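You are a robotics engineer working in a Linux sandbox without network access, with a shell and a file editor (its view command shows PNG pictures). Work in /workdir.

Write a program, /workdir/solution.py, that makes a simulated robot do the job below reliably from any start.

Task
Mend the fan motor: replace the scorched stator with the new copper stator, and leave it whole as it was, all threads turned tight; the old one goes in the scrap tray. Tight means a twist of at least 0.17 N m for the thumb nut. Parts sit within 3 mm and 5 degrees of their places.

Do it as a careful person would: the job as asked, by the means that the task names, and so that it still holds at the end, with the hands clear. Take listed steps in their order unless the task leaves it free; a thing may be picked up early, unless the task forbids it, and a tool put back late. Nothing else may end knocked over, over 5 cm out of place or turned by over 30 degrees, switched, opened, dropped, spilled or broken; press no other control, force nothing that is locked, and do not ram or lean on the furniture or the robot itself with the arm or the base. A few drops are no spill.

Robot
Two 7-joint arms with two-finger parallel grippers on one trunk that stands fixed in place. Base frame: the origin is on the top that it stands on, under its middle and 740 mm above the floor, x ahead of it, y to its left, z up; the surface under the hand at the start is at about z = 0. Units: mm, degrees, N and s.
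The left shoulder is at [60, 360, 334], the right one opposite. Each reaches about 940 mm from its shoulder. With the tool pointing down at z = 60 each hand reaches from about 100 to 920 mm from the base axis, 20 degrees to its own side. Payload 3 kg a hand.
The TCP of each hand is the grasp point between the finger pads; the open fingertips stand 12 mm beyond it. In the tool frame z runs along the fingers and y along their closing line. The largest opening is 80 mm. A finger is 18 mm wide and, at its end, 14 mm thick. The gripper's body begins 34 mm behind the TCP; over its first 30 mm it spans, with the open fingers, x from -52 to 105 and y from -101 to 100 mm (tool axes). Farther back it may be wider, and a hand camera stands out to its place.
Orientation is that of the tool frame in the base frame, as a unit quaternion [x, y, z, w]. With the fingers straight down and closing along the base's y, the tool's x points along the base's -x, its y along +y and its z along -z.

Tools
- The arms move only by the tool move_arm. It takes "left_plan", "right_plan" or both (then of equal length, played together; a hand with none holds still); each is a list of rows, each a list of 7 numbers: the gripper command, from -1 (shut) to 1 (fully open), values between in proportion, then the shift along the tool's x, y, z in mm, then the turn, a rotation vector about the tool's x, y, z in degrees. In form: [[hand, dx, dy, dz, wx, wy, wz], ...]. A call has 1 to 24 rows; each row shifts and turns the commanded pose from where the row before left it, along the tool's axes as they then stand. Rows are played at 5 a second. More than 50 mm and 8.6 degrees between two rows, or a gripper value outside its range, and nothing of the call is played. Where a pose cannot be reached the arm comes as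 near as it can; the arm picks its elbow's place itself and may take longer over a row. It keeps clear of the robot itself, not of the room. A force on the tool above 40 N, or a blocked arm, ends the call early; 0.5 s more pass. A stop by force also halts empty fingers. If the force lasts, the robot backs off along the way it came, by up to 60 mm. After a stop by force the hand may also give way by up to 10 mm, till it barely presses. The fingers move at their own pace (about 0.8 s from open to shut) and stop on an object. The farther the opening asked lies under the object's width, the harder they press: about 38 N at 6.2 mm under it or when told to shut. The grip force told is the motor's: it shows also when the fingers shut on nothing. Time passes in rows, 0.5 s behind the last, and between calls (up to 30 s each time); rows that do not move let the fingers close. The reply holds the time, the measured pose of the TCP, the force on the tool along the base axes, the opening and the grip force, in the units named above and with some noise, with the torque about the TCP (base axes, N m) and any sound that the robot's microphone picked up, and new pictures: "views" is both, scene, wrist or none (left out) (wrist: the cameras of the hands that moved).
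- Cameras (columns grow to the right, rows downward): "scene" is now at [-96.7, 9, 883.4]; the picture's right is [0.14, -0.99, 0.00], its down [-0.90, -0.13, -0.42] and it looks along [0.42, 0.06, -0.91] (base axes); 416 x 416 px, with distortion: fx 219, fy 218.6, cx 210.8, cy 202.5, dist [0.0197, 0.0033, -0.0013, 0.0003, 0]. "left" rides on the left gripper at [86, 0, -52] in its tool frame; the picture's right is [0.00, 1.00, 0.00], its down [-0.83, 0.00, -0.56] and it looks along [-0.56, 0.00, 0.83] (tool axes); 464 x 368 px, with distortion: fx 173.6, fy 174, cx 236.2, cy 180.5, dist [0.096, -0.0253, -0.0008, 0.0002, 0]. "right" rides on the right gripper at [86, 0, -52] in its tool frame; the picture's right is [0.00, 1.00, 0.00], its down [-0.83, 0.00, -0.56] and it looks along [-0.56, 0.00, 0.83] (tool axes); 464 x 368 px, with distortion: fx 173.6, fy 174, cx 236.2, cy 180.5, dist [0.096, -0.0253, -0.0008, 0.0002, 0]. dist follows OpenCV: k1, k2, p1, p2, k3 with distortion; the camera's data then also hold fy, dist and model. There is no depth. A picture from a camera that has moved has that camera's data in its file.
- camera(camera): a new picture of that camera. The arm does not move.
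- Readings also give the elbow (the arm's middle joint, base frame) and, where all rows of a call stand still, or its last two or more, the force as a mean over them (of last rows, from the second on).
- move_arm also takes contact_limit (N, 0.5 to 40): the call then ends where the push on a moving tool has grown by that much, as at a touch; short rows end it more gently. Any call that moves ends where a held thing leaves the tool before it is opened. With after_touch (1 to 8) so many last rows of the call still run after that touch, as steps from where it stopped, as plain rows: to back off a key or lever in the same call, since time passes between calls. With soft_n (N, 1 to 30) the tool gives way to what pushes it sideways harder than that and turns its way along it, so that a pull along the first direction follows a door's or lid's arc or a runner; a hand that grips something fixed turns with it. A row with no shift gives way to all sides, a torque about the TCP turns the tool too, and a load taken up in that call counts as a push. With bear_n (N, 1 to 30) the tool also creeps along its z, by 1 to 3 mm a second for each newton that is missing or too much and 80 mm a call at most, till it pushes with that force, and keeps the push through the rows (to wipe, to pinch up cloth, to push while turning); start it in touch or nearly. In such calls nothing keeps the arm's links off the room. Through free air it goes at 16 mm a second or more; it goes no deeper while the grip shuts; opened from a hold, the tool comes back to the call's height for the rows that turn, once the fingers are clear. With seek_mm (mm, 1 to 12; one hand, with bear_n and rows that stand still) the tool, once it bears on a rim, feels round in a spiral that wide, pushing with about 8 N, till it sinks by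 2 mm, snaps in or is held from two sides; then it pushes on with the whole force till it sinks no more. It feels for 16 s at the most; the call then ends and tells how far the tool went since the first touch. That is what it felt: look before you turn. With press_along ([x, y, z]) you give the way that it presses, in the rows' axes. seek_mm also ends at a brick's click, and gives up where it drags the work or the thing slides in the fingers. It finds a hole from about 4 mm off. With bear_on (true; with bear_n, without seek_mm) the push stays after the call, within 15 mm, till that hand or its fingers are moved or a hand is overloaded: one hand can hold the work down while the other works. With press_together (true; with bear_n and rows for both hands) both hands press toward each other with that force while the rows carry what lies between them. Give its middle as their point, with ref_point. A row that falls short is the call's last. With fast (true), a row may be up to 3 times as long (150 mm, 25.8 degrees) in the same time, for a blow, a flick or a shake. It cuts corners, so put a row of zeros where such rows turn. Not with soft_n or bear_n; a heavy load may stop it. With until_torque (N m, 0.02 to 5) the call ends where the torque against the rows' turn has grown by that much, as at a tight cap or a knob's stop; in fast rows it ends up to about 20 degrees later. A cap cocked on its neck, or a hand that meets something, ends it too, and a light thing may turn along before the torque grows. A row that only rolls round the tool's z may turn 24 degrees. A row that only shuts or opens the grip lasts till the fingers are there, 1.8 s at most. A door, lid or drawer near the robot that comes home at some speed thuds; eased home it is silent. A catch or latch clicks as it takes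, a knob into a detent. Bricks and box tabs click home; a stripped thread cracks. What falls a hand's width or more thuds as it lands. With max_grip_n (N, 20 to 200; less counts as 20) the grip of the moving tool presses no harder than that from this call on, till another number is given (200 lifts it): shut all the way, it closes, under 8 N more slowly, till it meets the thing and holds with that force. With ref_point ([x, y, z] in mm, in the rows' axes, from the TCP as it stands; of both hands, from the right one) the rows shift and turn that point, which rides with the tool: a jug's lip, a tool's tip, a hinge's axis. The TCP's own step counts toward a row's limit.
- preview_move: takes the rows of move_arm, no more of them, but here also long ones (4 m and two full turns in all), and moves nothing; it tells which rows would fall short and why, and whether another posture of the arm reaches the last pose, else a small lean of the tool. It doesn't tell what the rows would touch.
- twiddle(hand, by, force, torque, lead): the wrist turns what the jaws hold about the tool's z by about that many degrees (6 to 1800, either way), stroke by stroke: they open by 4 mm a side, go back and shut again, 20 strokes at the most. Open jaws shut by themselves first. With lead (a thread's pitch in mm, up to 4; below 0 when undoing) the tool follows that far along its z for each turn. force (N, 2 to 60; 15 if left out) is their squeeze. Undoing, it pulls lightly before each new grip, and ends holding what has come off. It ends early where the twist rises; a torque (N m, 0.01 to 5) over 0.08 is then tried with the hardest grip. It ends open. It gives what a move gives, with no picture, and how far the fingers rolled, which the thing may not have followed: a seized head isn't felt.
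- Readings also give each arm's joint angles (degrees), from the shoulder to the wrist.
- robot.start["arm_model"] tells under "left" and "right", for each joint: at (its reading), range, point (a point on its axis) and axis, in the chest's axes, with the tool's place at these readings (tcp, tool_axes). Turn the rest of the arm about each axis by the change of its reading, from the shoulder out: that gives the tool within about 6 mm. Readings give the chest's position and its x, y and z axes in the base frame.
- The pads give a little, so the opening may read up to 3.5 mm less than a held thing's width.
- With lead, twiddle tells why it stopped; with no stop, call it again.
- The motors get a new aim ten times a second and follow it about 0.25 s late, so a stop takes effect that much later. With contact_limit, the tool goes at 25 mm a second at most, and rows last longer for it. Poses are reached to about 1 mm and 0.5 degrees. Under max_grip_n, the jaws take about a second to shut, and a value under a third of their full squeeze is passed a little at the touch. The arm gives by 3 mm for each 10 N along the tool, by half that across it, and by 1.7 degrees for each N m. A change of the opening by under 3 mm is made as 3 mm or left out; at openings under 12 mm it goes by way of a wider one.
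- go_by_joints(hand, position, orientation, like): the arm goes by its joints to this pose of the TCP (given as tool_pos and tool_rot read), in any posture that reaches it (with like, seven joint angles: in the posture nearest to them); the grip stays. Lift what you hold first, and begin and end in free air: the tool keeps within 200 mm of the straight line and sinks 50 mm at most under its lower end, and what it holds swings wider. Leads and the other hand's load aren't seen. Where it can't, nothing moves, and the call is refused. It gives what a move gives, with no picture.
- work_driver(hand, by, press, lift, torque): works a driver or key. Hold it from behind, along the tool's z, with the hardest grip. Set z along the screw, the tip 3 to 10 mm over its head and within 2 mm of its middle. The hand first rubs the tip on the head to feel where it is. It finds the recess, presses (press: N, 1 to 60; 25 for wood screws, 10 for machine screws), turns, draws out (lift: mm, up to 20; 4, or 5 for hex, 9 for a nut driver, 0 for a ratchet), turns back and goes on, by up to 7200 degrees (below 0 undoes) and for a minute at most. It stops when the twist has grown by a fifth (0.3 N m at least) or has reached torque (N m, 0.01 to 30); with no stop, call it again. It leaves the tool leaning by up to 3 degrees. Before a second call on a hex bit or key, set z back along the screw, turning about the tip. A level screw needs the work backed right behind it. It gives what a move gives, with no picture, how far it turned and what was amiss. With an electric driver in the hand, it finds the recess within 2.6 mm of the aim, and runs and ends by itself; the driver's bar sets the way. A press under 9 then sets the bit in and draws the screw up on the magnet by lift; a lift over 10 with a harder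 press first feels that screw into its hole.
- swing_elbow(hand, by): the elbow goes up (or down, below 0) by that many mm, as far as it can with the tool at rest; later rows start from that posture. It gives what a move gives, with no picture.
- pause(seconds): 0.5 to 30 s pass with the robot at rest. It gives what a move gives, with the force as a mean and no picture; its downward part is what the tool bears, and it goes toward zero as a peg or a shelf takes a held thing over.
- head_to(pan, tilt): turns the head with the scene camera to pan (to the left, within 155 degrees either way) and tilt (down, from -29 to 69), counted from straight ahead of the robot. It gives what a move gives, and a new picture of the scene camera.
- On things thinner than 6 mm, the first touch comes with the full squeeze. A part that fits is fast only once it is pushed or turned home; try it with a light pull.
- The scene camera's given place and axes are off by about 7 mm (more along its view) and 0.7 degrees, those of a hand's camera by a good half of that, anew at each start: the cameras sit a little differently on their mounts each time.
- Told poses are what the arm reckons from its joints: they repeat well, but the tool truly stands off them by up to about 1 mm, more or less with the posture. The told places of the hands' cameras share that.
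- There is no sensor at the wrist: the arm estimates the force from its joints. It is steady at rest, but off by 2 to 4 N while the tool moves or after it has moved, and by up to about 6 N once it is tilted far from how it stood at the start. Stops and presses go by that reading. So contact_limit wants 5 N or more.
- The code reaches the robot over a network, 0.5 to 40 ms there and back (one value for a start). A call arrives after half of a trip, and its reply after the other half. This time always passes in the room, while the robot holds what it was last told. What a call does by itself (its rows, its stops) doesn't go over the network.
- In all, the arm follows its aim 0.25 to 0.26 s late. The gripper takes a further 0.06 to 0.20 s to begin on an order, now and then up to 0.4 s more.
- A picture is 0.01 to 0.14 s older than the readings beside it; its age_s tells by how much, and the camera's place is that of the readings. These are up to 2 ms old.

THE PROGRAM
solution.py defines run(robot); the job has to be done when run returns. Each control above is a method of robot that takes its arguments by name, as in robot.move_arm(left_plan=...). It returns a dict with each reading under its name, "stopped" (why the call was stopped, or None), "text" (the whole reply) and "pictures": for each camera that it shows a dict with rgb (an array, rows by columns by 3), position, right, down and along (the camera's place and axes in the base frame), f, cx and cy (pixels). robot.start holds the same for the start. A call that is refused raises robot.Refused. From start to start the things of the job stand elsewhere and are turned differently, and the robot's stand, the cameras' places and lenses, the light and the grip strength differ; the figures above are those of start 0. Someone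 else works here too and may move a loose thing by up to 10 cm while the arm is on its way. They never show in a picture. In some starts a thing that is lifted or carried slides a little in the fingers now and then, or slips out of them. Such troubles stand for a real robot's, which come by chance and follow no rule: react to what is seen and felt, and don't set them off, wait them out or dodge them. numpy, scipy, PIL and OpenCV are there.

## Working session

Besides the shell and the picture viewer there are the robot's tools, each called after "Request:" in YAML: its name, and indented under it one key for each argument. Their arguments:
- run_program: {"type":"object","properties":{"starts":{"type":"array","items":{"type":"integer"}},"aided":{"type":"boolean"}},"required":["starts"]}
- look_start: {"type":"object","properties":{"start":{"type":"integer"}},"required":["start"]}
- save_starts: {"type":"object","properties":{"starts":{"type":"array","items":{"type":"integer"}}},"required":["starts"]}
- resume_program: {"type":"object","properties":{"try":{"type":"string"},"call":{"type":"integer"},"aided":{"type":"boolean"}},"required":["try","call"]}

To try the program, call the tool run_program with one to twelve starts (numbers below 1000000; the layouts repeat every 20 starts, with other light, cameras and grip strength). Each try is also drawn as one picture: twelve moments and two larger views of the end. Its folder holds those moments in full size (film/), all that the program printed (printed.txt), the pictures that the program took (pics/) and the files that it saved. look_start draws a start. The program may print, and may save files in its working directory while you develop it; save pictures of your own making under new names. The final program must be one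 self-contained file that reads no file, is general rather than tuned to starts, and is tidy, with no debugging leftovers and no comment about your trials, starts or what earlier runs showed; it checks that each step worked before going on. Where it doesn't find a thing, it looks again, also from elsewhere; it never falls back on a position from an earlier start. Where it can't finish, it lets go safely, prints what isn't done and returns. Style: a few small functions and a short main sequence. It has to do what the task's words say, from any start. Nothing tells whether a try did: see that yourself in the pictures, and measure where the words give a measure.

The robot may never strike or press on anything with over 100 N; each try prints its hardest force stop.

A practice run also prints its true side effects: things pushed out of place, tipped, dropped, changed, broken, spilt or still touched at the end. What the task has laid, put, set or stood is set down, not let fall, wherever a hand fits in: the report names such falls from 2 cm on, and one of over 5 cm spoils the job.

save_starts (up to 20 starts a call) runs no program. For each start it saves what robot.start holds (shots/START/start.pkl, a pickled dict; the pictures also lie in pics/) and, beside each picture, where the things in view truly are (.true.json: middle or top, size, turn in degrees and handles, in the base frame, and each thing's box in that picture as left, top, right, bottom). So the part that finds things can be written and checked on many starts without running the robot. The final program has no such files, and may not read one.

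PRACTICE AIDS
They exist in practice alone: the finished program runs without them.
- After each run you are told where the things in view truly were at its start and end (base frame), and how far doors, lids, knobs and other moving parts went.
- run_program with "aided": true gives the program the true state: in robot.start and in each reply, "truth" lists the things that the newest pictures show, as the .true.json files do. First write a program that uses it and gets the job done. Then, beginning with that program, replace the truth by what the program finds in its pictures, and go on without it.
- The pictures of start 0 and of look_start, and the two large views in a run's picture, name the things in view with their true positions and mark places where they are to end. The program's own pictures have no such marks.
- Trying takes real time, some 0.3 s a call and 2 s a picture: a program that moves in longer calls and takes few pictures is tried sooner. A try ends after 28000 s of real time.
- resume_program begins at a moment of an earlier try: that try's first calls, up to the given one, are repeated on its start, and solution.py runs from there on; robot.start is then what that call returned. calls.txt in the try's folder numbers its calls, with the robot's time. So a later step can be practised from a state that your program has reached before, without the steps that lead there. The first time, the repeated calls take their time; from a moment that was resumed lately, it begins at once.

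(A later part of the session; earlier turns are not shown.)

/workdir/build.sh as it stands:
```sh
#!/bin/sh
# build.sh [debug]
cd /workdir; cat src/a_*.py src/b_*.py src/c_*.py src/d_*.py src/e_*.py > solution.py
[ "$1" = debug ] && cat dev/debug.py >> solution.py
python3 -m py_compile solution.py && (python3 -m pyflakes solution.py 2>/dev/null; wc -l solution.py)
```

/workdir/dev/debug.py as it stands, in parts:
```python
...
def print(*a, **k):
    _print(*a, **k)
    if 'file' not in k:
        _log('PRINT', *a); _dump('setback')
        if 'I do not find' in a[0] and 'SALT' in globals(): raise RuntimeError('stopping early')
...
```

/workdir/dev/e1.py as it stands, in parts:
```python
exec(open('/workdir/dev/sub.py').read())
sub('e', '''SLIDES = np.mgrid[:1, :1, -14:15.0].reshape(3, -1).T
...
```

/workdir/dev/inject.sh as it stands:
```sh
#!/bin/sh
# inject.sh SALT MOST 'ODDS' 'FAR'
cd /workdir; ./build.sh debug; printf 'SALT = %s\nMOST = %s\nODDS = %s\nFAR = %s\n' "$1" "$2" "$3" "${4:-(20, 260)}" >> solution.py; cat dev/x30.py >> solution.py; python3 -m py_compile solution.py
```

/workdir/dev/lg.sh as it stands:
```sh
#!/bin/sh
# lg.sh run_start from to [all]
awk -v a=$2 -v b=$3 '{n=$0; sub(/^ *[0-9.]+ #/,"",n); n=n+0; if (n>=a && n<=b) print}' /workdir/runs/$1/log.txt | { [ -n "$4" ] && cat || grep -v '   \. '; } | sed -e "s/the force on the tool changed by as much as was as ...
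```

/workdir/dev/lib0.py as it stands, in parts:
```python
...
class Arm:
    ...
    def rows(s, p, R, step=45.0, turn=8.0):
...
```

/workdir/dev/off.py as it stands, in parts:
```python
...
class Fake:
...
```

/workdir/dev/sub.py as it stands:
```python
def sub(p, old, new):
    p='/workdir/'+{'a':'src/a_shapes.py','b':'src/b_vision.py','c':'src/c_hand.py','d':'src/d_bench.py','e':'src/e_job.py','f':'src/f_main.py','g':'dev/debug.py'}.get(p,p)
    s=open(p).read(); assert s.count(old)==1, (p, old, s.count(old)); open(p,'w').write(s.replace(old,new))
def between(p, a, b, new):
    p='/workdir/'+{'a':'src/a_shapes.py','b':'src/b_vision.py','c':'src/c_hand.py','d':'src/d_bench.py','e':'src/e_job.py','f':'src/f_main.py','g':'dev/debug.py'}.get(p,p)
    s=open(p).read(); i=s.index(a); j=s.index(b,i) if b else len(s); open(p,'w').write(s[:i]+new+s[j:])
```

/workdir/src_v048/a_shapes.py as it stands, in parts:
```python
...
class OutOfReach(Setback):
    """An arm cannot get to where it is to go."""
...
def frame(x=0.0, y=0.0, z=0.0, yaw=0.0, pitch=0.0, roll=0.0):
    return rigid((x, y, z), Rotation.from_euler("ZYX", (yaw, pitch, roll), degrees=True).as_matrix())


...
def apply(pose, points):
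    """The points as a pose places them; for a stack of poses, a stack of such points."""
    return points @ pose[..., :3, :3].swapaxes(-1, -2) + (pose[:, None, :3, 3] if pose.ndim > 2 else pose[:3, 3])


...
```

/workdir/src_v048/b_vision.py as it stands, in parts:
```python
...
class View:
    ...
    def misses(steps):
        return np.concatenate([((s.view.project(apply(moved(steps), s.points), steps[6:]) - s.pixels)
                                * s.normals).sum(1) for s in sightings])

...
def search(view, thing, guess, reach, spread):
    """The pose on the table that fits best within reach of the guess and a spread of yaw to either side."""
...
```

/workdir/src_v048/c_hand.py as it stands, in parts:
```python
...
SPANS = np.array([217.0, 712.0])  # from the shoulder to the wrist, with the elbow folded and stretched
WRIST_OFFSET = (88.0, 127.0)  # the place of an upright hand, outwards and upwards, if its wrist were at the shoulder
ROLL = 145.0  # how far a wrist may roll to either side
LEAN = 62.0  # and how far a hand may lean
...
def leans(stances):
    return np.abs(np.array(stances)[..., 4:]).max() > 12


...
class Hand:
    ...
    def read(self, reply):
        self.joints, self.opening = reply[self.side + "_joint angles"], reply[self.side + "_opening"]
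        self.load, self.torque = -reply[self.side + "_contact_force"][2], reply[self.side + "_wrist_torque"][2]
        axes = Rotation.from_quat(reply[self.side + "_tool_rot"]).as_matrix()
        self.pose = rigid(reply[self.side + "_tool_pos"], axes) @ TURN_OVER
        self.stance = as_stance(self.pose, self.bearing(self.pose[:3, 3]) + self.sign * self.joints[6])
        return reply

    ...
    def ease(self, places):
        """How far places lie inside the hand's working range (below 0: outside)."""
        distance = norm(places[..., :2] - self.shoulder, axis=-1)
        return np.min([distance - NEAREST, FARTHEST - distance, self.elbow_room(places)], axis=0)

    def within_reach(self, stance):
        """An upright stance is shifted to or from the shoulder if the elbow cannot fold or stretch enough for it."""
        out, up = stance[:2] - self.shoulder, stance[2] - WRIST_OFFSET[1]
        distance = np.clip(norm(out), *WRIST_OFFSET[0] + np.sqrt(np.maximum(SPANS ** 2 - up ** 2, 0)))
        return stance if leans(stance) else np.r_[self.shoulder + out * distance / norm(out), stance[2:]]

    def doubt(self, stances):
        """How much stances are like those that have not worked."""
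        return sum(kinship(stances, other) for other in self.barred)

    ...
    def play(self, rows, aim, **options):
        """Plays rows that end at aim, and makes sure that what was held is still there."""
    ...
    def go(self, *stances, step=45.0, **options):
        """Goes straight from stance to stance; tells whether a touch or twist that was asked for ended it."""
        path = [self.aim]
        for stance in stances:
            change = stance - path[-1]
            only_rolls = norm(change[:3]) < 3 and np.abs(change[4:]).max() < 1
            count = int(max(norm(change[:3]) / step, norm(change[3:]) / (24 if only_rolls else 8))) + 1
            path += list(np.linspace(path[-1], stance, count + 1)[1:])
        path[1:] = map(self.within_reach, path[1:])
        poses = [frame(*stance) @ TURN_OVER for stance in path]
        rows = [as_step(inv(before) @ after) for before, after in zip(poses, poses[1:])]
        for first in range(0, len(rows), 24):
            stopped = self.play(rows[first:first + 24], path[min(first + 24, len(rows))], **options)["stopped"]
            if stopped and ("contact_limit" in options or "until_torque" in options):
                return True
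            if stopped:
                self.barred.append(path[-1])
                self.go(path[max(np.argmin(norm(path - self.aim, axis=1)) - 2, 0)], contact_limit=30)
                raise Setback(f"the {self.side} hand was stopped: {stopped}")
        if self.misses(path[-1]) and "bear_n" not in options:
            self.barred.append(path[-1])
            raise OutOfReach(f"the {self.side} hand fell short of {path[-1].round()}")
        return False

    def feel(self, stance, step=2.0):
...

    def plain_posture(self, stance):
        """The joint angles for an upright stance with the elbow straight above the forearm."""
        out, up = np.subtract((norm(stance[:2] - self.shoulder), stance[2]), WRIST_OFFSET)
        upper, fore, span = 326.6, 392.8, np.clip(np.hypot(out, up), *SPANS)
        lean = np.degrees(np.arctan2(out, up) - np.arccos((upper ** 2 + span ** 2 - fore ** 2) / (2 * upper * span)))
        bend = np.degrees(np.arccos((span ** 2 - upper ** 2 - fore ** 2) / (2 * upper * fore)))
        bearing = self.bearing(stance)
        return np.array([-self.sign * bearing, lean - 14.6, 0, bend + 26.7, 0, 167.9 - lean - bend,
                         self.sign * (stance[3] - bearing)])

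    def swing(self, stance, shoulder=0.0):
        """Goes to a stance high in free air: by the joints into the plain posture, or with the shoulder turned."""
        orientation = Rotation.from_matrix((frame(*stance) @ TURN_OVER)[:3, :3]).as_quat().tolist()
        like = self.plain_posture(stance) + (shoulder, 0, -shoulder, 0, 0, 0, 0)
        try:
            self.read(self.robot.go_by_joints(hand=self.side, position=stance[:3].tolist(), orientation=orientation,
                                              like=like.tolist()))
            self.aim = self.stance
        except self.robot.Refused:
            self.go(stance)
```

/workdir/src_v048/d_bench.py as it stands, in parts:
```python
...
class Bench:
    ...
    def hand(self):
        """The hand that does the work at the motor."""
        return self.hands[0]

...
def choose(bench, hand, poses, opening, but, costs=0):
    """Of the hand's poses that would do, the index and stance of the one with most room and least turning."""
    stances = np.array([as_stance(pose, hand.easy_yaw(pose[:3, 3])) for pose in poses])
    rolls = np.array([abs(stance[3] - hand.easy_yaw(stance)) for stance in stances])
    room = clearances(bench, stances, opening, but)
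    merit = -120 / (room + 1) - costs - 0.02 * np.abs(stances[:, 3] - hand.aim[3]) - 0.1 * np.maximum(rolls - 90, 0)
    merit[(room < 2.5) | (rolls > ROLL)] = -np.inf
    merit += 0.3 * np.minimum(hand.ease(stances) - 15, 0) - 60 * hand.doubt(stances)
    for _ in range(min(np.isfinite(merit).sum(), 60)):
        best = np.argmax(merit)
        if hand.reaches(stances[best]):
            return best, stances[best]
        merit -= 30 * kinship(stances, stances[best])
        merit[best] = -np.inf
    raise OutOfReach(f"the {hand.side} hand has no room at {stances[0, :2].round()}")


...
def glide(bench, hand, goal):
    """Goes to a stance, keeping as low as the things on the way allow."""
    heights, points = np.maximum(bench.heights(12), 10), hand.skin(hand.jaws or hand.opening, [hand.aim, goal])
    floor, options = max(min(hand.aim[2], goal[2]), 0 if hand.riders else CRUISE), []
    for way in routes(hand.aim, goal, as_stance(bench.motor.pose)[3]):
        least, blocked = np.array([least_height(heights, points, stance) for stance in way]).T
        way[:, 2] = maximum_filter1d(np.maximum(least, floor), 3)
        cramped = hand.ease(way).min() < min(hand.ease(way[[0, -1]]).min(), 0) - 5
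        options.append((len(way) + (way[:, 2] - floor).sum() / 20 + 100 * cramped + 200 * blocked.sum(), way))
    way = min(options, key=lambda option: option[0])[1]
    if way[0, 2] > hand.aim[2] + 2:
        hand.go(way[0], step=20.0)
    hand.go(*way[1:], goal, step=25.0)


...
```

```bash
cd /workdir && W=330 dev/lg.sh 050_start230 362 392 all | sed -e 's/ F \[[^]]*\] Tz [^ ]*//' -e 's/right hand out of reach approached as far as the arm can/OOR/' -e 's/no clear posture reaches the last pose from here/noposture/' -e 's/another posture of the arm reaches the last pose/another/' | cut -c1-250
```

```text
 801.0 #362 r move 1 [258.6 241.8 41.8 28.0 22.8 0.2] o 7.4 q [83 49 -18 88 32 66 21] 
 802.1 #364 r move 1 [258.6 241.4 59.8 28.5 23.0 0.1] o 7.4 q [83 47 -19 88 31 67 21] 
 805.2 #365 r move 13 [370.9 286.1 141.8 59.6 -54.9 0.3] o 7.4 q [77 43 -14 115 0 -31 12] 
 806.0 #366 r move 1 pic [371.1 286.1 141.7 59.6 -54.7 0.2] o 7.4 q [77 43 -14 115 0 -31 12] 
 806.0 #366 spot rotor block True [0.56] [360.6 269.4 0.2 -90.2] err [ 0.6 -0.6 0.2] yaw -0.2 tilt 0
 806.9 #367 r move 4 [365.1 277.5 142.7 59.6 -54.7 0.2] o 7.4 q [78 42 -15 117 0 -32 12] ['OOR: row 2 (row 2: joint 6 at its end (1 is at the shoulder); short by 9.0 mm and 0.0 degrees)']
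 806.9 #367 PRINT Trying again: the right hand fell short of [361. 270. 127. 60. -55. 0.].
 808.0 #369 r move 13 [364.5 276.9 141.3 60.7 -54.7 -0.6] o 7.4 q [78 42 -15 117 0 -33 12] ['OOR: row 1 (row 1: joint 6 at its end (1 is at the shoulder); short by 19.0 mm and 6.0 degrees)']
 809.0 #371 r move 24 [364.5 275.8 140.5 60.6 -54.2 -0.4] o 7.4 q [78 42 -14 117 0 -32 12] ['OOR: row 1 (row 1: joint 6 at its end (1 is at the shoulder); short by 18.0 mm and 0.0 degrees)']
 809.7 #372 r move 24 [364.9 273.0 141.1 60.6 -54.2 -0.4] o 7.4 q [78 41 -14 118 0 -32 12] ['OOR: row 1 (row 1: joint 6 at its end (1 is at the shoulder); short by 11.0 mm and 0.0 degrees)']
 809.7 #373 preview row 2 (row 2: the arm would meet the other arm; short by 9.0 mm and 4.0 degrees; another)
 810.7 #374 r move 13 [363.2 279.8 134.8 62.7 -54.2 -0.3] o 7.4 q [71 42 -6 116 1 -32 4] ['OOR: row 1 (row 1: joint 6 at its end (1 is at the shoulder); short by 10.0 mm and 2.0 degrees)']
 812.1 #376 r move 24 [362.7 276.7 134.0 61.8 -53.7 -0.1] o 7.4 q [71 42 -6 117 2 -32 4] ['OOR: row 1 (row 1: joint 6 at its end (1 is at the shoulder); short by 13.0 mm and 2.0 degrees)']
 817.4 #377 r move 24 [627.6 152.4 143.5 13.9 -55.0 -1.3] o 7.3 q [89 65 -49 98 41 -5 21] ['stopped in row 24: the force on the tool passed its limit at 54 N (the readings are from after the stop)
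 826.2 #378 r move 6 {'contact_limit': 30} [422.6 155.5 123.1 34.8 -54.2 0.3] o 7.3 q [106 51 -49 132 3 -32 45] ['OOR: row 5 (row 5: joint 6 at its end (1 is at the shoulder); short by 7.0 mm and 1.0 degrees)']
 826.2 #379 preview row 1 2 3 4 (row 1: joint 6 at its end (1 is at the shoulder); short by 322.0 mm and 33.0 degrees; another)
 827.0 #380 r move 1 [423.1 155.4 128.3 34.9 -54.2 0.1] o 7.3 q [106 50 -49 132 3 -32 45] 
 829.9 #381 r move 12 [422.3 155.0 219.6 34.9 -0.4 -0.2] o 7.3 q [55 20 0 107 0 51 20] 
 830.7 #382 r go_b 0 {'hand': 'right'} [422.6 155.2 219.5 34.9 -0.0 -0.3] o 7.3 q [55 20 0 107 0 51 20] 
 836.5 #383 r move 24 [370.7 -70.1 111.6 47.2 -17.1 -0.0] o 7.3 q [29 6 13 161 1 -4 -6] 
 841.9 #384 r move 24 [426.4 -400.0 115.5 68.0 -46.4 0.5] o 7.3 q [-82 47 50 129 -162 -32 58] 
 842.6 #385 r move 8 [426.5 -401.7 114.8 68.2 -46.9 0.3] o 7.3 q [-82 48 50 129 -162 -32 57] ['OOR: row 1 (row 1: joint 5 6 at its end (1 is at the shoulder); short by 11.0 mm and 1.0 degree']
 842.6 #386 preview row 1 2 3 4 (row 1: joint 5 6 at its end (1 is at the shoulder); short by 14.0 mm and 3.0 degrees; another)
 845.1 #387 r move 13 [426.0 -401.5 119.2 68.4 0.0 -0.4] o 7.3 q [15 20 -26 129 -163 -32 88] ['OOR: row 9 (row 9: joint 5 6 at its end (1 is at the shoulder); short by 17.0 mm and 0.0 degree']
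 845.8 #389 r move 3 [425.7 -401.3 121.9 68.4 0.1 -0.8] o 7.3 q [15 19 -26 129 -164 -32 89] ['OOR: row 1 (row 1: joint 5 6 at its end (1 is at the shoulder); short by 30.0 mm and 0.0 degree']
 848.6 #390 r move 15 [436.9 -520.2 113.6 53.0 -35.2 -0.5] o 7.3 q [-83 39 44 122 -164 -32 68] ['OOR: row 10 (row 10: joint 5 6 at its end (1 is at the shoulder); short by 15.0 mm and 4.0 degr']
 848.6 #390 PRINT Trying again: I find no place for the rotor.
 848.6 #391 preview row 1 2 3 4 (row 1: joint 5 6 at its end (1 is at the shoulder); short by 70.0 mm and 16.0 degrees; another)
 850.4 #392 r move 11 [436.0 -519.1 111.5 53.4 -8.9 -1.2] o 7.3 q [-31 23 1 122 -164 -32 83] ['OOR: row 5 (row 5: joint 5 6 at its end (1 is at the shoulder); short by 2.0 mm and 3.0 degrees']
```

```bash
cd /workdir && python3 - <<'EOF'
exec(open('/workdir/dev/sub.py').read())
sub('c','''            stopped = self.play(rows[first:first + 24], path[min(first + 24, len(rows))], **options)["stopped"]
''','''            aim = path[min(first + 24, len(rows))]
            stopped = self.play(rows[first:first + 24], aim, **options)["stopped"]
''')
sub('c','''        if self.misses(path[-1]) and "bear_n" not in options:
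            self.barred.append(path[-1])
            raise OutOfReach(f"the {self.side} hand fell short of {path[-1].round()}")
        return False
''','''            if self.misses(aim) and "bear_n" not in options:
                self.barred.append(path[-1])
                raise OutOfReach(f"the {self.side} hand fell short of {path[-1].round()}")
        return False
''')
EOF
# how often did a first chunk of 24 rows fall short, in past logs?
python3 - <<'EOF'
import glob,re
n=0
for f in sorted(glob.glob('/workdir/runs/0[45]*_start*/log.txt')):
    L=open(f).read().split('\n')
    for a,b in zip(L,L[1:]):
        if re.search(r'\. . move 24 ',a) and 'out of reach' in a and re.search(r'\. . move ',b):
            n+=1; print(f[14:26],re.sub(' +',' ',a)[:62], re.search(r'row \d+: .{0,60}',a).group(0))
print(n)
EOF
cat dev/x30.py | head -40
```

```text
043_start84/ 1047.5 #429 . r move 24 [371.0, 295.2, 120.8, 65.2, -55.0, 0.0 row 1: joint 6 at its end (1 is at the shoulder); short by 18.0 mm 
043_start84/ 1049.7 #432 . r move 24 [374.2, 289.8, 118.7, 64.8, -54.5, 0.4 row 1: joint 6 at its end (1 is at the shoulder); short by 18.0 mm 
043_start84/ 1050.4 #433 . r move 24 [375.1, 287.5, 117.0, 65.2, -54.1, -0. row 1: joint 6 at its end (1 is at the shoulder); short by 14.0 mm 
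043_start84/ 1052.5 #437 . r move 24 [375.1, 287.7, 112.7, 65.2, -54.1, -0. row 1: joint 6 at its end (1 is at the shoulder); short by 15.0 mm 
043_start84/ 1054.3 #440 . r move 24 [373.1, 283.6, 113.0, 65.5, -53.6, 0.3 row 1: joint 6 at its end (1 is at the shoulder); short by 13.0 mm 
043_start84/ 1055.0 #441 . r move 24 [374.7, 279.5, 113.5, 65.3, -53.2, 0.5 row 1: joint 6 at its end (1 is at the shoulder); short by 9.0 mm a
050_start230  809.0 #371 . r move 24 [364.5, 275.8, 140.5, 60.6, -54.2, -0. row 1: joint 6 at its end (1 is at the shoulder); short by 18.0 mm 
050_start230  812.1 #376 . r move 24 [362.7, 276.7, 134.0, 61.8, -53.7, -0. row 1: joint 6 at its end (1 is at the shoulder); short by 13.0 mm 
050_start230  861.2 #396 . r move 24 [282.1, 19.1, 136.0, 129.8, -29.4, -0. row 17: joint 5, 6 at its end (1 is at the shoulder); short by 7.0 m
050_start231  905.6 #445 . r move 24 [365.1, 213.4, 181.7, 72.3, -54.8, 0.7 row 11: joint 6 at its end (1 is at the shoulder); short by 5.0 mm a
050_start231  906.3 #446 . r move 24 [366.9, 203.6, 182.9, 72.3, -54.8, 0.7 row 1: joint 6 at its end (1 is at the shoulder); short by 5.0 mm a
11

# ---- practice only: opens the fingers now and then during a carry, to try the recovery
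import random
_rnd = random.Random(); _D = dict(left=None, count=0, hand=None)
def _armed(r, hand, part):
    _D['left'], _D['hand'] = None, hand
    if hand.hold is part.kind.grip and _D['count'] < MOST and _rnd.random() < ODDS.get(part.name, 0) and part not in _D:
        _D['left'] = _rnd.uniform(*FAR); _D[part] = 1
_wrap('take_hold', _armed)
class _Dropper:
    def __init__(s, r): s._r = r; s.start = r.start; s.Refused = r.Refused
    def __getattr__(s, name): return getattr(s._r, name)
    def move_arm(s, **kw):
        hand = _D['hand']; key = hand and hand.side + '_plan'
        if _D['left'] is None or not hand.riders or key not in kw or len(kw) > 1: return s._r.move_arm(**kw)
        plan = kw[key]
        for k, row in enumerate(plan):
            _D['left'] -= norm(row[1:4])
            if _D['left'] < 0:
                _D['left'] = None; _D['count'] += 1; g = min(hand.hold.width + 14, 80) / 40 - 1
                _log('INJECT', hand.riders[0].name)
                first = plan[:k] + [[g] + r[1:] for r in plan[k:k + 3]]
                s._r.move_arm(**{key: first}); s._r.move_arm(**{key: [[g] + [0] * 6]})
                return dict(s._r.move_arm(**{key: [[-1] + [0] * 6]}), stopped='practice drop')
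        return s._r.move_arm(**kw)
_job = _run
def _run(robot):
    _rnd.seed(int(abs(robot.start['left_tool_pos'][0]) * 977 + abs(robot.start['right_joint angles'][0]) * 131) + SALT)
    _job(_Dropper(robot))
```

```bash
cd /workdir && python3 - <<'EOF'
exec(open('/workdir/dev/sub.py').read())
sub('c','''WRIST_OFFSET = (88.0, 127.0)  # the place of an upright hand, outwards and upwards, if its wrist were at the shoulder
''','''SHOULDER_HEIGHT = 334.0
TO_WRIST = np.array([-88.0, 0.0, 207.0])  # from an upright hand to its wrist: outwards, sideways and upwards
''')
sub('c','''        out, up = stance[:2] - self.shoulder, stance[2] - WRIST_OFFSET[1]
        distance = np.clip(norm(out), *WRIST_OFFSET[0] + np.sqrt(np.maximum(SPANS ** 2 - up ** 2, 0)))
''','''        out, up = stance[:2] - self.shoulder, stance[2] + TO_WRIST[2] - SHOULDER_HEIGHT
        distance = np.clip(norm(out), *np.sqrt(np.maximum(SPANS ** 2 - up ** 2, 0)) - TO_WRIST[0])
''')
between('c','    def plain_posture(','    def swing(','''    def plain_posture(self, stance):
        """The joint angles for a stance, with the elbow straight above the forearm and any sideways lean left out."""
        bearing, distance = self.bearing(stance), norm(stance[:2] - self.shoulder)
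        slant = np.degrees(np.arctan2(*frame(0, 0, 0, stance[3] - bearing, *stance[4:])[:3:2, 2]))
        out, _, up = apply(frame(distance, 0, stance[2] - SHOULDER_HEIGHT, pitch=slant), TO_WRIST)
        upper, fore, span = 326.6, 392.8, np.clip(np.hypot(out, up), *SPANS)
        lean = np.degrees(np.arctan2(out, up) - np.arccos((upper ** 2 + span ** 2 - fore ** 2) / (2 * upper * span)))
        bend = np.degrees(np.arccos((span ** 2 - upper ** 2 - fore ** 2) / (2 * upper * fore)))
        return np.array([-self.sign * bearing, lean - 14.6, 0, bend + 26.7, 0, 167.9 - lean - bend + slant,
                         self.sign * (stance[3] - bearing)])

    def strain(self, stances):
        """By how many degrees each of the stances bends the wrist back farther than is good for it."""
        return np.array([leans(stance) and max(-20 - self.plain_posture(stance)[5], 0) for stance in stances], float)

''')
sub('d','''    merit += 0.3 * np.minimum(hand.ease(stances) - 15, 0) - 60 * hand.doubt(stances)
''','''    merit += 0.3 * np.minimum(hand.ease(stances) - 15, 0) - 60 * hand.doubt(stances) - 2 * hand.strain(stances)
''')
sub('d','''        options.append((len(way) + (way[:, 2] - floor).sum() / 20 + 100 * cramped + 200 * blocked.sum(), way))
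''','''        effort = len(way) + (way[:, 2] - floor).sum() / 20 + hand.strain(way).sum()
        options.append((effort + 100 * cramped + 200 * blocked.sum(), way))
''')
EOF
cat > dev/t77.py <<'EOF'
exec(open('/workdir/dev/off.py').read())
import glob,re
b=Bench(Fake(0)); H={h.side[0]:h for h in b.hands}; rows=[]
for f in sorted(glob.glob('/workdir/runs/0[45]*_start*/log.txt')):
    for l in open(f):
        m=re.search(r'\. (.) move \d+ (?:\{.*?\} )? ?\[(.*?)\].* q \[(.*?)\]',l)
        if m:
            st=np.array(eval(m.group(2))); q=np.array(eval(m.group(3)))
            if leans(st) and st[2]<400: rows.append((H[m.group(1)].plain_posture(st)[5],q[5],q[4],q[2],'joint 6' in l or 'joint 5, 6' in l))
R=np.array(rows); print(len(R))
for lo in range(-60,60,10):
    s=R[(R[:,0]>=lo)&(R[:,0]<lo+10)]
    if len(s): print(lo,len(s),'q6',np.percentile(s[:,1],[0,10,50,90]),'short',int(s[:,4].sum()),'|q5|>100',int((abs(s[:,2])>100).sum()))
print(b.hand.plain_posture(np.r_[324.3,-101.3,53.6,85.5,0,0]), b.hand.plain_posture(np.r_[365.1,277.5,142.7,59.6,-54.7,0.2]))
EOF
python3 dev/t77.py
```

```text
623
-60 5 q6 [49.  51.4 55.  55. ] short 0 |q5|>100 5
-50 18 q6 [-32.    7.2  27.   54. ] short 1 |q5|>100 15
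-40 54 q6 [-33. -33. -32.  35.] short 19 |q5|>100 13
-30 48 q6 [-31.  -24.    6.5  28. ] short 0 |q5|>100 22
-20 49 q6 [-19.  -16.2  25.   44. ] short 0 |q5|>100 7
-10 63 q6 [-32.    1.2  12.   70. ] short 1 |q5|>100 5
0 75 q6 [-32.    2.   13.   69.8] short 2 |q5|>100 2
10 79 q6 [-33.   14.   22.   79.4] short 3 |q5|>100 4
20 40 q6 [21.  26.6 30.5 65.8] short 0 |q5|>100 0
30 39 q6 [32. 33. 38. 64.] short 0 |q5|>100 0
40 24 q6 [41.  42.  47.  71.1] short 0 |q5|>100 0
50 28 q6 [52. 53. 58. 73.] short 0 |q5|>100 0
[ 44.4  11.3   0.  160.1   0.    8.7 -41.1] [ 64.4  41.1   0.  117.4   0.  -33.1   4.8]
```

```bash
cd /workdir && python3 dev/unused.py; awk 'length>120' src/*.py; dev/inject.sh 77 3 "{'thumb nut':0.3,'bracket':0.3,'rotor':0.35,'scorched stator':0.2,'new stator':0.3}" '(20, 300)'
```

```text
const _L
dups ['run']
_found unused {'r'}
_located unused {'near', 'heights', 'seats'}
_armed unused {'r'}
1845 solution.py
```

Request:
run_program:
  starts: [230,231,232,233,235,236,237,238]
  aided: true

```text
start 230: the program ran to its end; ended at 1239 s after 686 calls; force stops 0; side effects: none; picture: runs/051_start230/film.png
truly, at the start (base frame, mm): motor base middle [166.0, 67.0, 52.0], turned -113.0 degrees; copper stator middle [324.0, 26.0, 20.0], turned -29.0 degrees; bearing bracket middle [166.0, 67.0, 82.0], turned -113.0 degrees; thumb nut middle [185.0, 111.0, 101.0], turned -113.0 degrees; thumb nut middle [147.0, 22.0, 101.0], turned -113.0 degrees; scorched stator middle [166.0, 67.0, 47.0], turned -113.0 degrees; scrap top [290.0, -170.0, 4.0], turned -90.0 degrees; fan motor leaflet middle [542.0, 160.0, 133.0], turned -100.0 degrees; rotor block middle [360.0, 270.0, 10.0], turned -90.0 degrees
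truly, at the end (base frame, mm): motor base middle [164.0, 66.0, 52.0], turned -112.0 degrees; copper stator middle [164.0, 66.0, 47.0], turned -23.0 degrees; rotor middle [164.0, 66.0, 71.0], turned -83.0 degrees; bearing bracket middle [164.0, 66.0, 82.0], turned -113.0 degrees; thumb nut middle [183.0, 110.0, 101.0], turned 154.0 degrees; thumb nut middle [146.0, 21.0, 101.0], turned -51.0 degrees; scorched stator middle [291.0, -168.0, 24.0], turned -120.0 degrees; scrap top [290.0, -170.0, 4.0], turned -90.0 degrees
Trying again: the rotor slipped out of the fingers.

start 231: the program ran to its end; ended at 1867 s after 909 calls; force stops 0; side effects: none; picture: runs/051_start231/film.png
truly, at the start (base frame, mm): motor base middle [311.0, 105.0, 52.0], turned -103.0 degrees; copper stator middle [184.0, -38.0, 20.0], turned 22.0 degrees; rotor middle [311.0, 105.0, 71.0], turned -103.0 degrees; bearing bracket middle [311.0, 105.0, 82.0], turned -103.0 degrees; thumb nut middle [321.0, 152.0, 101.0], turned -103.0 degrees; thumb nut middle [300.0, 58.0, 101.0], turned -103.0 degrees; scorched stator middle [311.0, 105.0, 47.0], turned -103.0 degrees; scrap top [153.0, 123.0, 4.0], turned 8.0 degrees; fan motor leaflet middle [529.0, 166.0, 133.0], turned -93.0 degrees; rotor block middle [310.0, 320.0, 10.0], turned -90.0 degrees
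truly, at the end (base frame, mm): motor base middle [310.0, 104.0, 52.0], turned -104.0 degrees; copper stator middle [311.0, 104.0, 47.0], turned -14.0 degrees; rotor middle [311.0, 104.0, 71.0], turned -33.0 degrees; bearing bracket middle [310.0, 104.0, 82.0], turned -104.0 degrees; thumb nut middle [322.0, 151.0, 101.0], turned 34.0 degrees; thumb nut middle [299.0, 58.0, 101.0], turned 124.0 degrees; scorched stator middle [152.0, 122.0, 24.0], turned -112.0 degrees; scrap top [153.0, 123.0, 4.0], turned 8.0 degrees
Trying again: the thumb nut slipped out of the fingers.
Trying again: the bracket slipped out of the fingers.
Trying again: the rotor slipped out of the fingers.
Trying again: the right hand fell short of [342. 320. 101.  58.  21.  -1.].
Trying again: the right hand fell short of [342. 320. 101. 238. -21.   1.].

start 232: the program ran to its end; ended at 1809 s after 895 calls; force stops 0; side effects: none; picture: runs/051_start232/film.png
truly, at the start (base frame, mm): motor base middle [357.0, 27.0, 52.0], turned -81.0 degrees; copper stator middle [137.0, 230.0, 20.0], turned -144.0 degrees; rotor middle [357.0, 27.0, 71.0], turned -81.0 degrees; bearing bracket middle [357.0, 27.0, 82.0], turned -81.0 degrees; thumb nut middle [350.0, 75.0, 101.0], turned -81.0 degrees; thumb nut middle [364.0, -20.0, 101.0], turned -81.0 degrees; scorched stator middle [357.0, 27.0, 47.0], turned -81.0 degrees; scrap top [290.0, -170.0, 4.0], turned -90.0 degrees; fan motor leaflet middle [614.0, 146.0, 133.0], turned -92.0 degrees; primary coil middle [340.0, -405.0, 14.0], turned -90.0 degrees; fibre spacer middle [342.0, -498.0, 20.0], turned -90.0 degrees; iron yoke middle [430.0, -540.0, 12.0], turned -90.0 degrees; scrap tray middle [290.0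, -170.0, 11.0], turned -90.0 degrees; primary coil middle [250.0, -405.0, 14.0], turned -90.0 degrees
truly, at the end (base frame, mm): motor base middle [357.0, 27.0, 52.0], turned -83.0 degrees; copper stator middle [357.0, 27.0, 47.0], turned 97.0 degrees; rotor middle [357.0, 27.0, 71.0], turned -170.0 degrees; thrust collar middle [357.0, 27.0, 82.0], turned -81.0 degrees; bearing bracket middle [357.0, 26.0, 82.0], turned -83.0 degrees; thumb nut middle [351.0, 75.0, 101.0], turned 1.0 degrees; thumb nut middle [363.0, -21.0, 101.0], turned 174.0 degrees; scorched stator middle [290.0, -171.0, 24.0], turned -15.0 degrees; scrap top [290.0, -170.0, 4.0], turned -90.0 degrees
Trying again: the thumb nut slipped out of the fingers.
Trying again: the bracket slipped out of the fingers.
Trying again: the rotor slipped out of the fingers.
Trying again: the new stator is not where it was.

start 233: the program ran to its end; ended at 1296 s after 574 calls; force stops 1, the hardest at 40 N; side effects: none; picture: runs/051_start233/film.png
truly, at the start (base frame, mm): motor base middle [247.0, 114.0, 52.0], turned -148.0 degrees; copper stator middle [142.0, -125.0, 20.0], turned -147.0 degrees; bearing bracket middle [247.0, 114.0, 82.0], turned -148.0 degrees; thumb nut middle [287.0, 140.0, 101.0], turned -148.0 degrees; thumb nut middle [206.0, 89.0, 101.0], turned -148.0 degrees; scorched stator middle [247.0, 114.0, 47.0], turned -148.0 degrees; scrap top [296.0, -106.0, 4.0], turned 174.0 degrees; fan motor leaflet middle [570.0, 83.0, 133.0], turned -78.0 degrees; scrap tray middle [296.0, -106.0, 11.0], turned 174.0 degrees; rotor block middle [360.0, 270.0, 10.0], turned -90.0 degrees
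truly, at the end (base frame, mm): 
Trying again: the scorched stator slipped out of the fingers.
Trying again: the new stator slipped out of the fingers.
Trying again: the right hand has no room at [341. -12.].
Trying again: I cannot get at the new stator.
Trying again: the right hand was stopped: stopped in row 12 (right hand): the force on the tool passed its limit at 40 N (the readings are from after the stop); the commanded pose is now the measured one.
Trying again: the right hand fell short of [270.   0. 400. 105.   0.   0.].
Trying again: a move of the right hand was refused: row 4 steps farther than a row can; nothing moved.
Trying again: a move of the right hand was refused: row 4 steps farther than a row can; nothing moved.
Trying again: a move of the right hand was refused: row 4 steps farther than a row can; nothing moved.
Trying again: a move of the right hand was refused: row 5 steps farther than a row can; nothing moved.
Trying again: a move of the right hand was refused: row 5 steps farther than a row can; nothing moved.
Trying again: a move of the right hand was refused: row 5 steps farther than a row can; nothing moved.
Giving up: a move of the right hand was refused: row 4 steps farther than a row can; nothing moved. Not done: fit the new stator; fit the rotor; fit the collar; fit the bracket; screw a thumb nut on tight; screw a thumb nut on tight; put the motor back in its place.

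start 235: the program ran to its end; ended at 1422 s after 745 calls; force stops 0; side effects: none; picture: runs/051_start235/film.png
truly, at the start (base frame, mm): motor base middle [200.0, 91.0, 52.0], turned -140.0 degrees; copper stator middle [416.0, 62.0, 20.0], turned 101.0 degrees; bearing bracket middle [200.0, 91.0, 82.0], turned -140.0 degrees; thumb nut middle [237.0, 122.0, 101.0], turned -140.0 degrees; thumb nut middle [163.0, 60.0, 101.0], turned -140.0 degrees; scorched stator middle [200.0, 91.0, 47.0], turned -140.0 degrees; scrap top [283.0, -85.0, 4.0], turned 21.0 degrees; fan motor leaflet middle [582.0, 53.0, 133.0], turned -95.0 degrees; rotor block middle [360.0, 170.0, 10.0], turned -90.0 degrees; scrap tray middle [283.0, -85.0, 11.0], turned 21.0 degrees
truly, at the end (base frame, mm): motor base middle [200.0, 90.0, 52.0], turned -140.0 degrees; copper stator middle [200.0, 91.0, 47.0], turned 130.0 degrees; rotor middle [200.0, 91.0, 71.0], turned -36.0 degrees; bearing bracket middle [200.0, 91.0, 82.0], turned -140.0 degrees; thumb nut middle [237.0, 121.0, 101.0], turned 124.0 degrees; thumb nut middle [164.0, 59.0, 101.0], turned 20.0 degrees; scorched stator middle [282.0, -85.0, 24.0], turned -145.0 degrees; scrap top [283.0, -85.0, 4.0], turned 20.0 degrees
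Trying again: the rotor slipped out of the fingers.
Trying again: the thumb nut slipped out of the fingers.

start 236: the program ran to its end; ended at 2180 s after 1082 calls; force stops 0; side effects: none; picture: runs/051_start236/film.png
truly, at the start (base frame, mm): motor base middle [372.0, 55.0, 52.0], turned -39.0 degrees; copper stator middle [136.0, 179.0, 20.0], turned 169.0 degrees; bearing bracket middle [372.0, 55.0, 82.0], turned -39.0 degrees; thumb nut middle [335.0, 86.0, 101.0], turned -39.0 degrees; thumb nut middle [409.0, 25.0, 101.0], turned -39.0 degrees; scorched stator middle [372.0, 55.0, 47.0], turned -39.0 degrees; scrap top [186.0, 35.0, 4.0], turned 144.0 degrees; fan motor leaflet middle [602.0, 175.0, 133.0], turned -85.0 degrees; rotor block middle [360.0, 270.0, 10.0], turned -90.0 degrees
truly, at the end (base frame, mm): motor base middle [370.0, 52.0, 52.0], turned -41.0 degrees; copper stator middle [369.0, 52.0, 47.0], turned 139.0 degrees; rotor middle [370.0, 52.0, 71.0], turned -41.0 degrees; bearing bracket middle [370.0, 52.0, 82.0], turned -41.0 degrees; thumb nut middle [333.0, 84.0, 101.0], turned -152.0 degrees; thumb nut middle [406.0, 21.0, 101.0], turned 7.0 degrees; scorched stator middle [186.0, 34.0, 24.0], turned -35.0 degrees; scrap top [186.0, 35.0, 4.0], turned 144.0 degrees
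Trying again: the thumb nut slipped out of the fingers.
Trying again: the thumb nut is not where it was.
Trying again: the thumb nut slipped out of the fingers.
Trying again: I cannot get at the thumb nut.
Trying again: the new stator slipped out of the fingers.
Trying again: the thumb nut does not take on its thread.
Trying again: the thumb nut does not take on its thread.
Trying again: the thumb nut does not take on its thread.
Trying again: the thumb nut slipped out of the fingers.

start 237: the program ran to its end; ended at 1180 s after 497 calls; force stops 0; side effects: none; picture: runs/051_start237/film.png
truly, at the start (base frame, mm): motor base middle [317.0, 25.0, 52.0], turned -149.0 degrees; copper stator middle [161.0, -117.0, 20.0], turned -32.0 degrees; bearing bracket middle [317.0, 25.0, 82.0], turned -149.0 degrees; thumb nut middle [358.0, 50.0, 101.0], turned -149.0 degrees; thumb nut middle [276.0, 0.0, 101.0], turned -149.0 degrees; scorched stator middle [317.0, 25.0, 47.0], turned -149.0 degrees; scrap top [290.0, -170.0, 4.0], turned -90.0 degrees; fan motor leaflet middle [588.0, 162.0, 133.0], turned -97.0 degrees; primary coil middle [340.0, -405.0, 14.0], turned -90.0 degrees; rotor block middle [360.0, 270.0, 10.0], turned -90.0 degrees; scrap tray middle [290.0, -170.0, 11.0], turned -90.0 degrees; iron yoke middle [430.0, -540.0, 12.0], turned -90.0 degrees; fibre spacer middle [342.0, -498.0, 20.0], turned -90.0 degrees; primary coil middle [250.0, -405.0, 14.0], turned -90.0 degrees
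truly, at the end (base frame, mm): motor base middle [317.0, 25.0, 52.0], turned -149.0 degrees; copper stator middle [461.0, -66.0, 28.0], turned -117.0 degrees; rotor middle [359.0, 270.0, 55.0], turned -150.0 degrees; bearing bracket middle [199.0, 128.0, 25.0], turned -135.0 degrees; thumb nut middle [303.0, 180.0, 7.0], turned 21.0 degrees; thumb nut middle [389.0, -124.0, 7.0], turned -82.0 degrees; scorched stator middle [291.0, -171.0, 24.0], turned -165.0 degrees; scrap top [290.0, -170.0, 4.0], turned -90.0 degrees
Trying again: the bracket slipped out of the fingers.
Trying again: the new stator slipped out of the fingers.
Trying again: I cannot get at the new stator.
Trying again: I cannot get at the new stator.
Trying again: I cannot get at the new stator.
Giving up: I cannot get at the new stator. Not done: fit the new stator; fit the rotor; fit the collar; fit the bracket; screw a thumb nut on tight; screw a thumb nut on tight; put the motor back in its place.

start 238: the program ran to its end; ended at 1050 s after 650 calls; force stops 0; side effects: none; picture: runs/051_start238/film.png
truly, at the start (base frame, mm): motor base middle [229.0, 136.0, 52.0], turned -65.0 degrees; copper stator middle [417.0, 77.0, 20.0], turned -39.0 degrees; bearing bracket middle [229.0, 136.0, 82.0], turned -65.0 degrees; thumb nut middle [209.0, 179.0, 101.0], turned -65.0 degrees; thumb nut middle [249.0, 92.0, 101.0], turned -65.0 degrees; scorched stator middle [229.0, 136.0, 47.0], turned -65.0 degrees; scrap top [290.0, -70.0, 4.0], turned -90.0 degrees; fan motor leaflet middle [603.0, 250.0, 133.0], turned -95.0 degrees; rotor block middle [360.0, 370.0, 10.0], turned -90.0 degrees; scrap tray middle [290.0, -70.0, 11.0], turned -90.0 degrees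; primary coil middle [340.0, -305.0, 14.0], turned -90.0 degrees
truly, at the end (base frame, mm): motor base middle [229.0, 134.0, 52.0], turned -64.0 degrees; copper stator middle [228.0, 134.0, 47.0], turned -64.0 degrees; rotor middle [229.0, 134.0, 71.0], turned -64.0 degrees; bearing bracket middle [229.0, 134.0, 82.0], turned -64.0 degrees; thumb nut middle [208.0, 178.0, 101.0], turned 50.0 degrees; thumb nut middle [250.0, 91.0, 101.0], turned 32.0 degrees; scorched stator middle [290.0, -71.0, 24.0], turned -60.0 degrees; scrap top [290.0, -70.0, 4.0], turned -90.0 degrees
Trying again: the thumb nut slipped out of the fingers.
```

```bash
cd /workdir; for s in 233 237; do echo == $s; n=$(grep "INJECT new stator" runs/051_start$s/log.txt | head -1 | sed 's/.*#\([0-9]*\) .*/\1/'); W=150 dev/lg.sh 051_start$s $n 9999 | grep -v "locate\|inhand\|LOST" | head -22; done; ls runs/051_start237/*.pkl runs/051_start233/{set,nog}*.pkl | xargs -n1 basename | tr '\n' ' '
```

```text
== 233
 778.7 #412 INJECT new stator
 786.1 #417 PRINT Trying again: the new stator slipped out of the fingers.
 804.9 #423 spot motor True [0.65] [ 246.5 114.3 0.7 -147.8] err [-0.5 0.3 0.7] yaw 0.2 tilt 0
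 864.5 #443 FOUND new stator None [-3.0 155.0 18.0] tilt 0 fit 0.60 err [-0.6 0.2 -0.6] yaw -0.0 tilt 180
 902.9 #450 ODD new stator 56 [330.0 -11.0 32.0 104.0 -0.0 0.0] o 55.9 rest 0
 918.0 #459 lower True [ 0.3 0.2 -0.3 0.3 -0.1 0.1]
 920.5 #461 PRINT Trying again: the right hand has no room at [341. -12.].
1000.0 #488 FOUND new stator None [243.0 569.0 18.0] tilt 0 fit 0.52 -
1000.0 #488 NOGRIP new stator
1000.0 #488 PRINT Trying again: I cannot get at the new stator.
1109.3 #517 FOUND new stator None [365.0 595.0 8.0] tilt 4 fit 0.62 -
1141.6 #521 PRINT Trying again: the right hand was stopped: stopped in row 12: the force on the tool passed its limit at 40 N (the readings are from a
1146.9 #523 PRINT Trying again: the right hand fell short of [270. 0. 400. 105. 0. 0.].
1173.1 #532 PRINT Trying again: a move of the right hand was refused: row 4 steps farther than a row can; nothing moved.
1191.7 #538 PRINT Trying again: a move of the right hand was refused: row 4 steps farther than a row can; nothing moved.
1210.2 #544 PRINT Trying again: a move of the right hand was refused: row 4 steps farther than a row can; nothing moved.
1229.7 #551 PRINT Trying again: a move of the right hand was refused: row 5 steps farther than a row can; nothing moved.
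1248.8 #558 PRINT Trying again: a move of the right hand was refused: row 5 steps farther than a row can; nothing moved.
1267.2 #564 PRINT Trying again: a move of the right hand was refused: row 5 steps farther than a row can; nothing moved.
1286.4 #571 PRINT Giving up: a move of the right hand was refused: row 4 steps farther than a row can; nothing moved. Not done: fit the new stator; fi
1295.7 #574 END cpu 263
== 237
 756.2 #398 INJECT new stator
 765.7 #403 PRINT Trying again: the new stator slipped out of the fingers.
 785.2 #411 spot motor True [0.76] [ 317.1 24.7 0.4 -149.1] err [ 0.1 -0.3 0.4] yaw -0.1 tilt 0
 944.0 #454 FOUND new stator None [-76.0 151.0 27.0] tilt 90 fit 0.49 err [-1.2 0.1 -0.5] yaw 0.5 tilt 90
 944.0 #454 NOGRIP new stator
 944.0 #454 PRINT Trying again: I cannot get at the new stator.
 989.3 #459 spot motor True [0.79] [ 317.1 25. 0.4 -148.8] err [ 0.1 -0. 0.4] yaw 0.2 tilt 0
1008.1 #467 FOUND new stator None [-75.0 153.0 27.0] tilt 90 fit 0.51 err [-0.4 -0.2 -0.2] yaw 0.3 tilt 90
1008.1 #467 NOGRIP new stator
1008.1 #467 PRINT Trying again: I cannot get at the new stator.
1054.8 #473 spot motor True [0.77] [ 316.7 25.2 0.5 -149.1] err [-0.2 0.2 0.5] yaw -0.1 tilt 0
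1074.8 #481 FOUND new stator None [-77.0 153.0 27.0] tilt 90 fit 0.51 err [-0.4 -0.2 -0.3] yaw 0.3 tilt 90
1074.8 #481 NOGRIP new stator
1074.8 #481 PRINT Trying again: I cannot get at the new stator.
1121.1 #486 spot motor True [0.76] [ 317. 25.2 0.6 -149. ] err [-0. 0.2 0.6] yaw -0.0 tilt 0
1141.2 #494 FOUND new stator None [-76.0 153.0 27.0] tilt 90 fit 0.51 err [-0.4 -0.3 -0.3] yaw 0.2 tilt 90
1141.2 #494 NOGRIP new stator
1141.2 #494 PRINT Giving up: I cannot get at the new stator. Not done: fit the new stator; fit the rotor; fit the collar; fit the bracket; screw a thu
1179.6 #497 END cpu 285
nogrip_0488.pkl setback_0262.pkl setback_0417.pkl setback_0461.pkl setback_0488.pkl setback_0521.pkl setback_0523.pkl setback_0532.pkl setback_0538.pkl setback_0544.pkl setback_0551.pkl setback_0558.pkl setback_0564.pkl setback_0571.pkl loc25_0225.pkl loc25_0257.pkl loc25_0433.pkl loc25_0454.pkl loc25_0467.pkl loc25_0481.pkl loc25_0494.pkl loc70_0216.pkl loc70_0257.pkl loc70_0420.pkl loc70_0445.pkl loc70_0467.pkl loc70_0481.pkl loc70_0494.pkl nogrip_0454.pkl nogrip_0467.pkl nogrip_0481.pkl nogrip_0494.pkl setback_0200.pkl setback_0403.pkl setback_0454.pkl setback_0467.pkl setback_0481.pkl setback_0494.pkl 
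```

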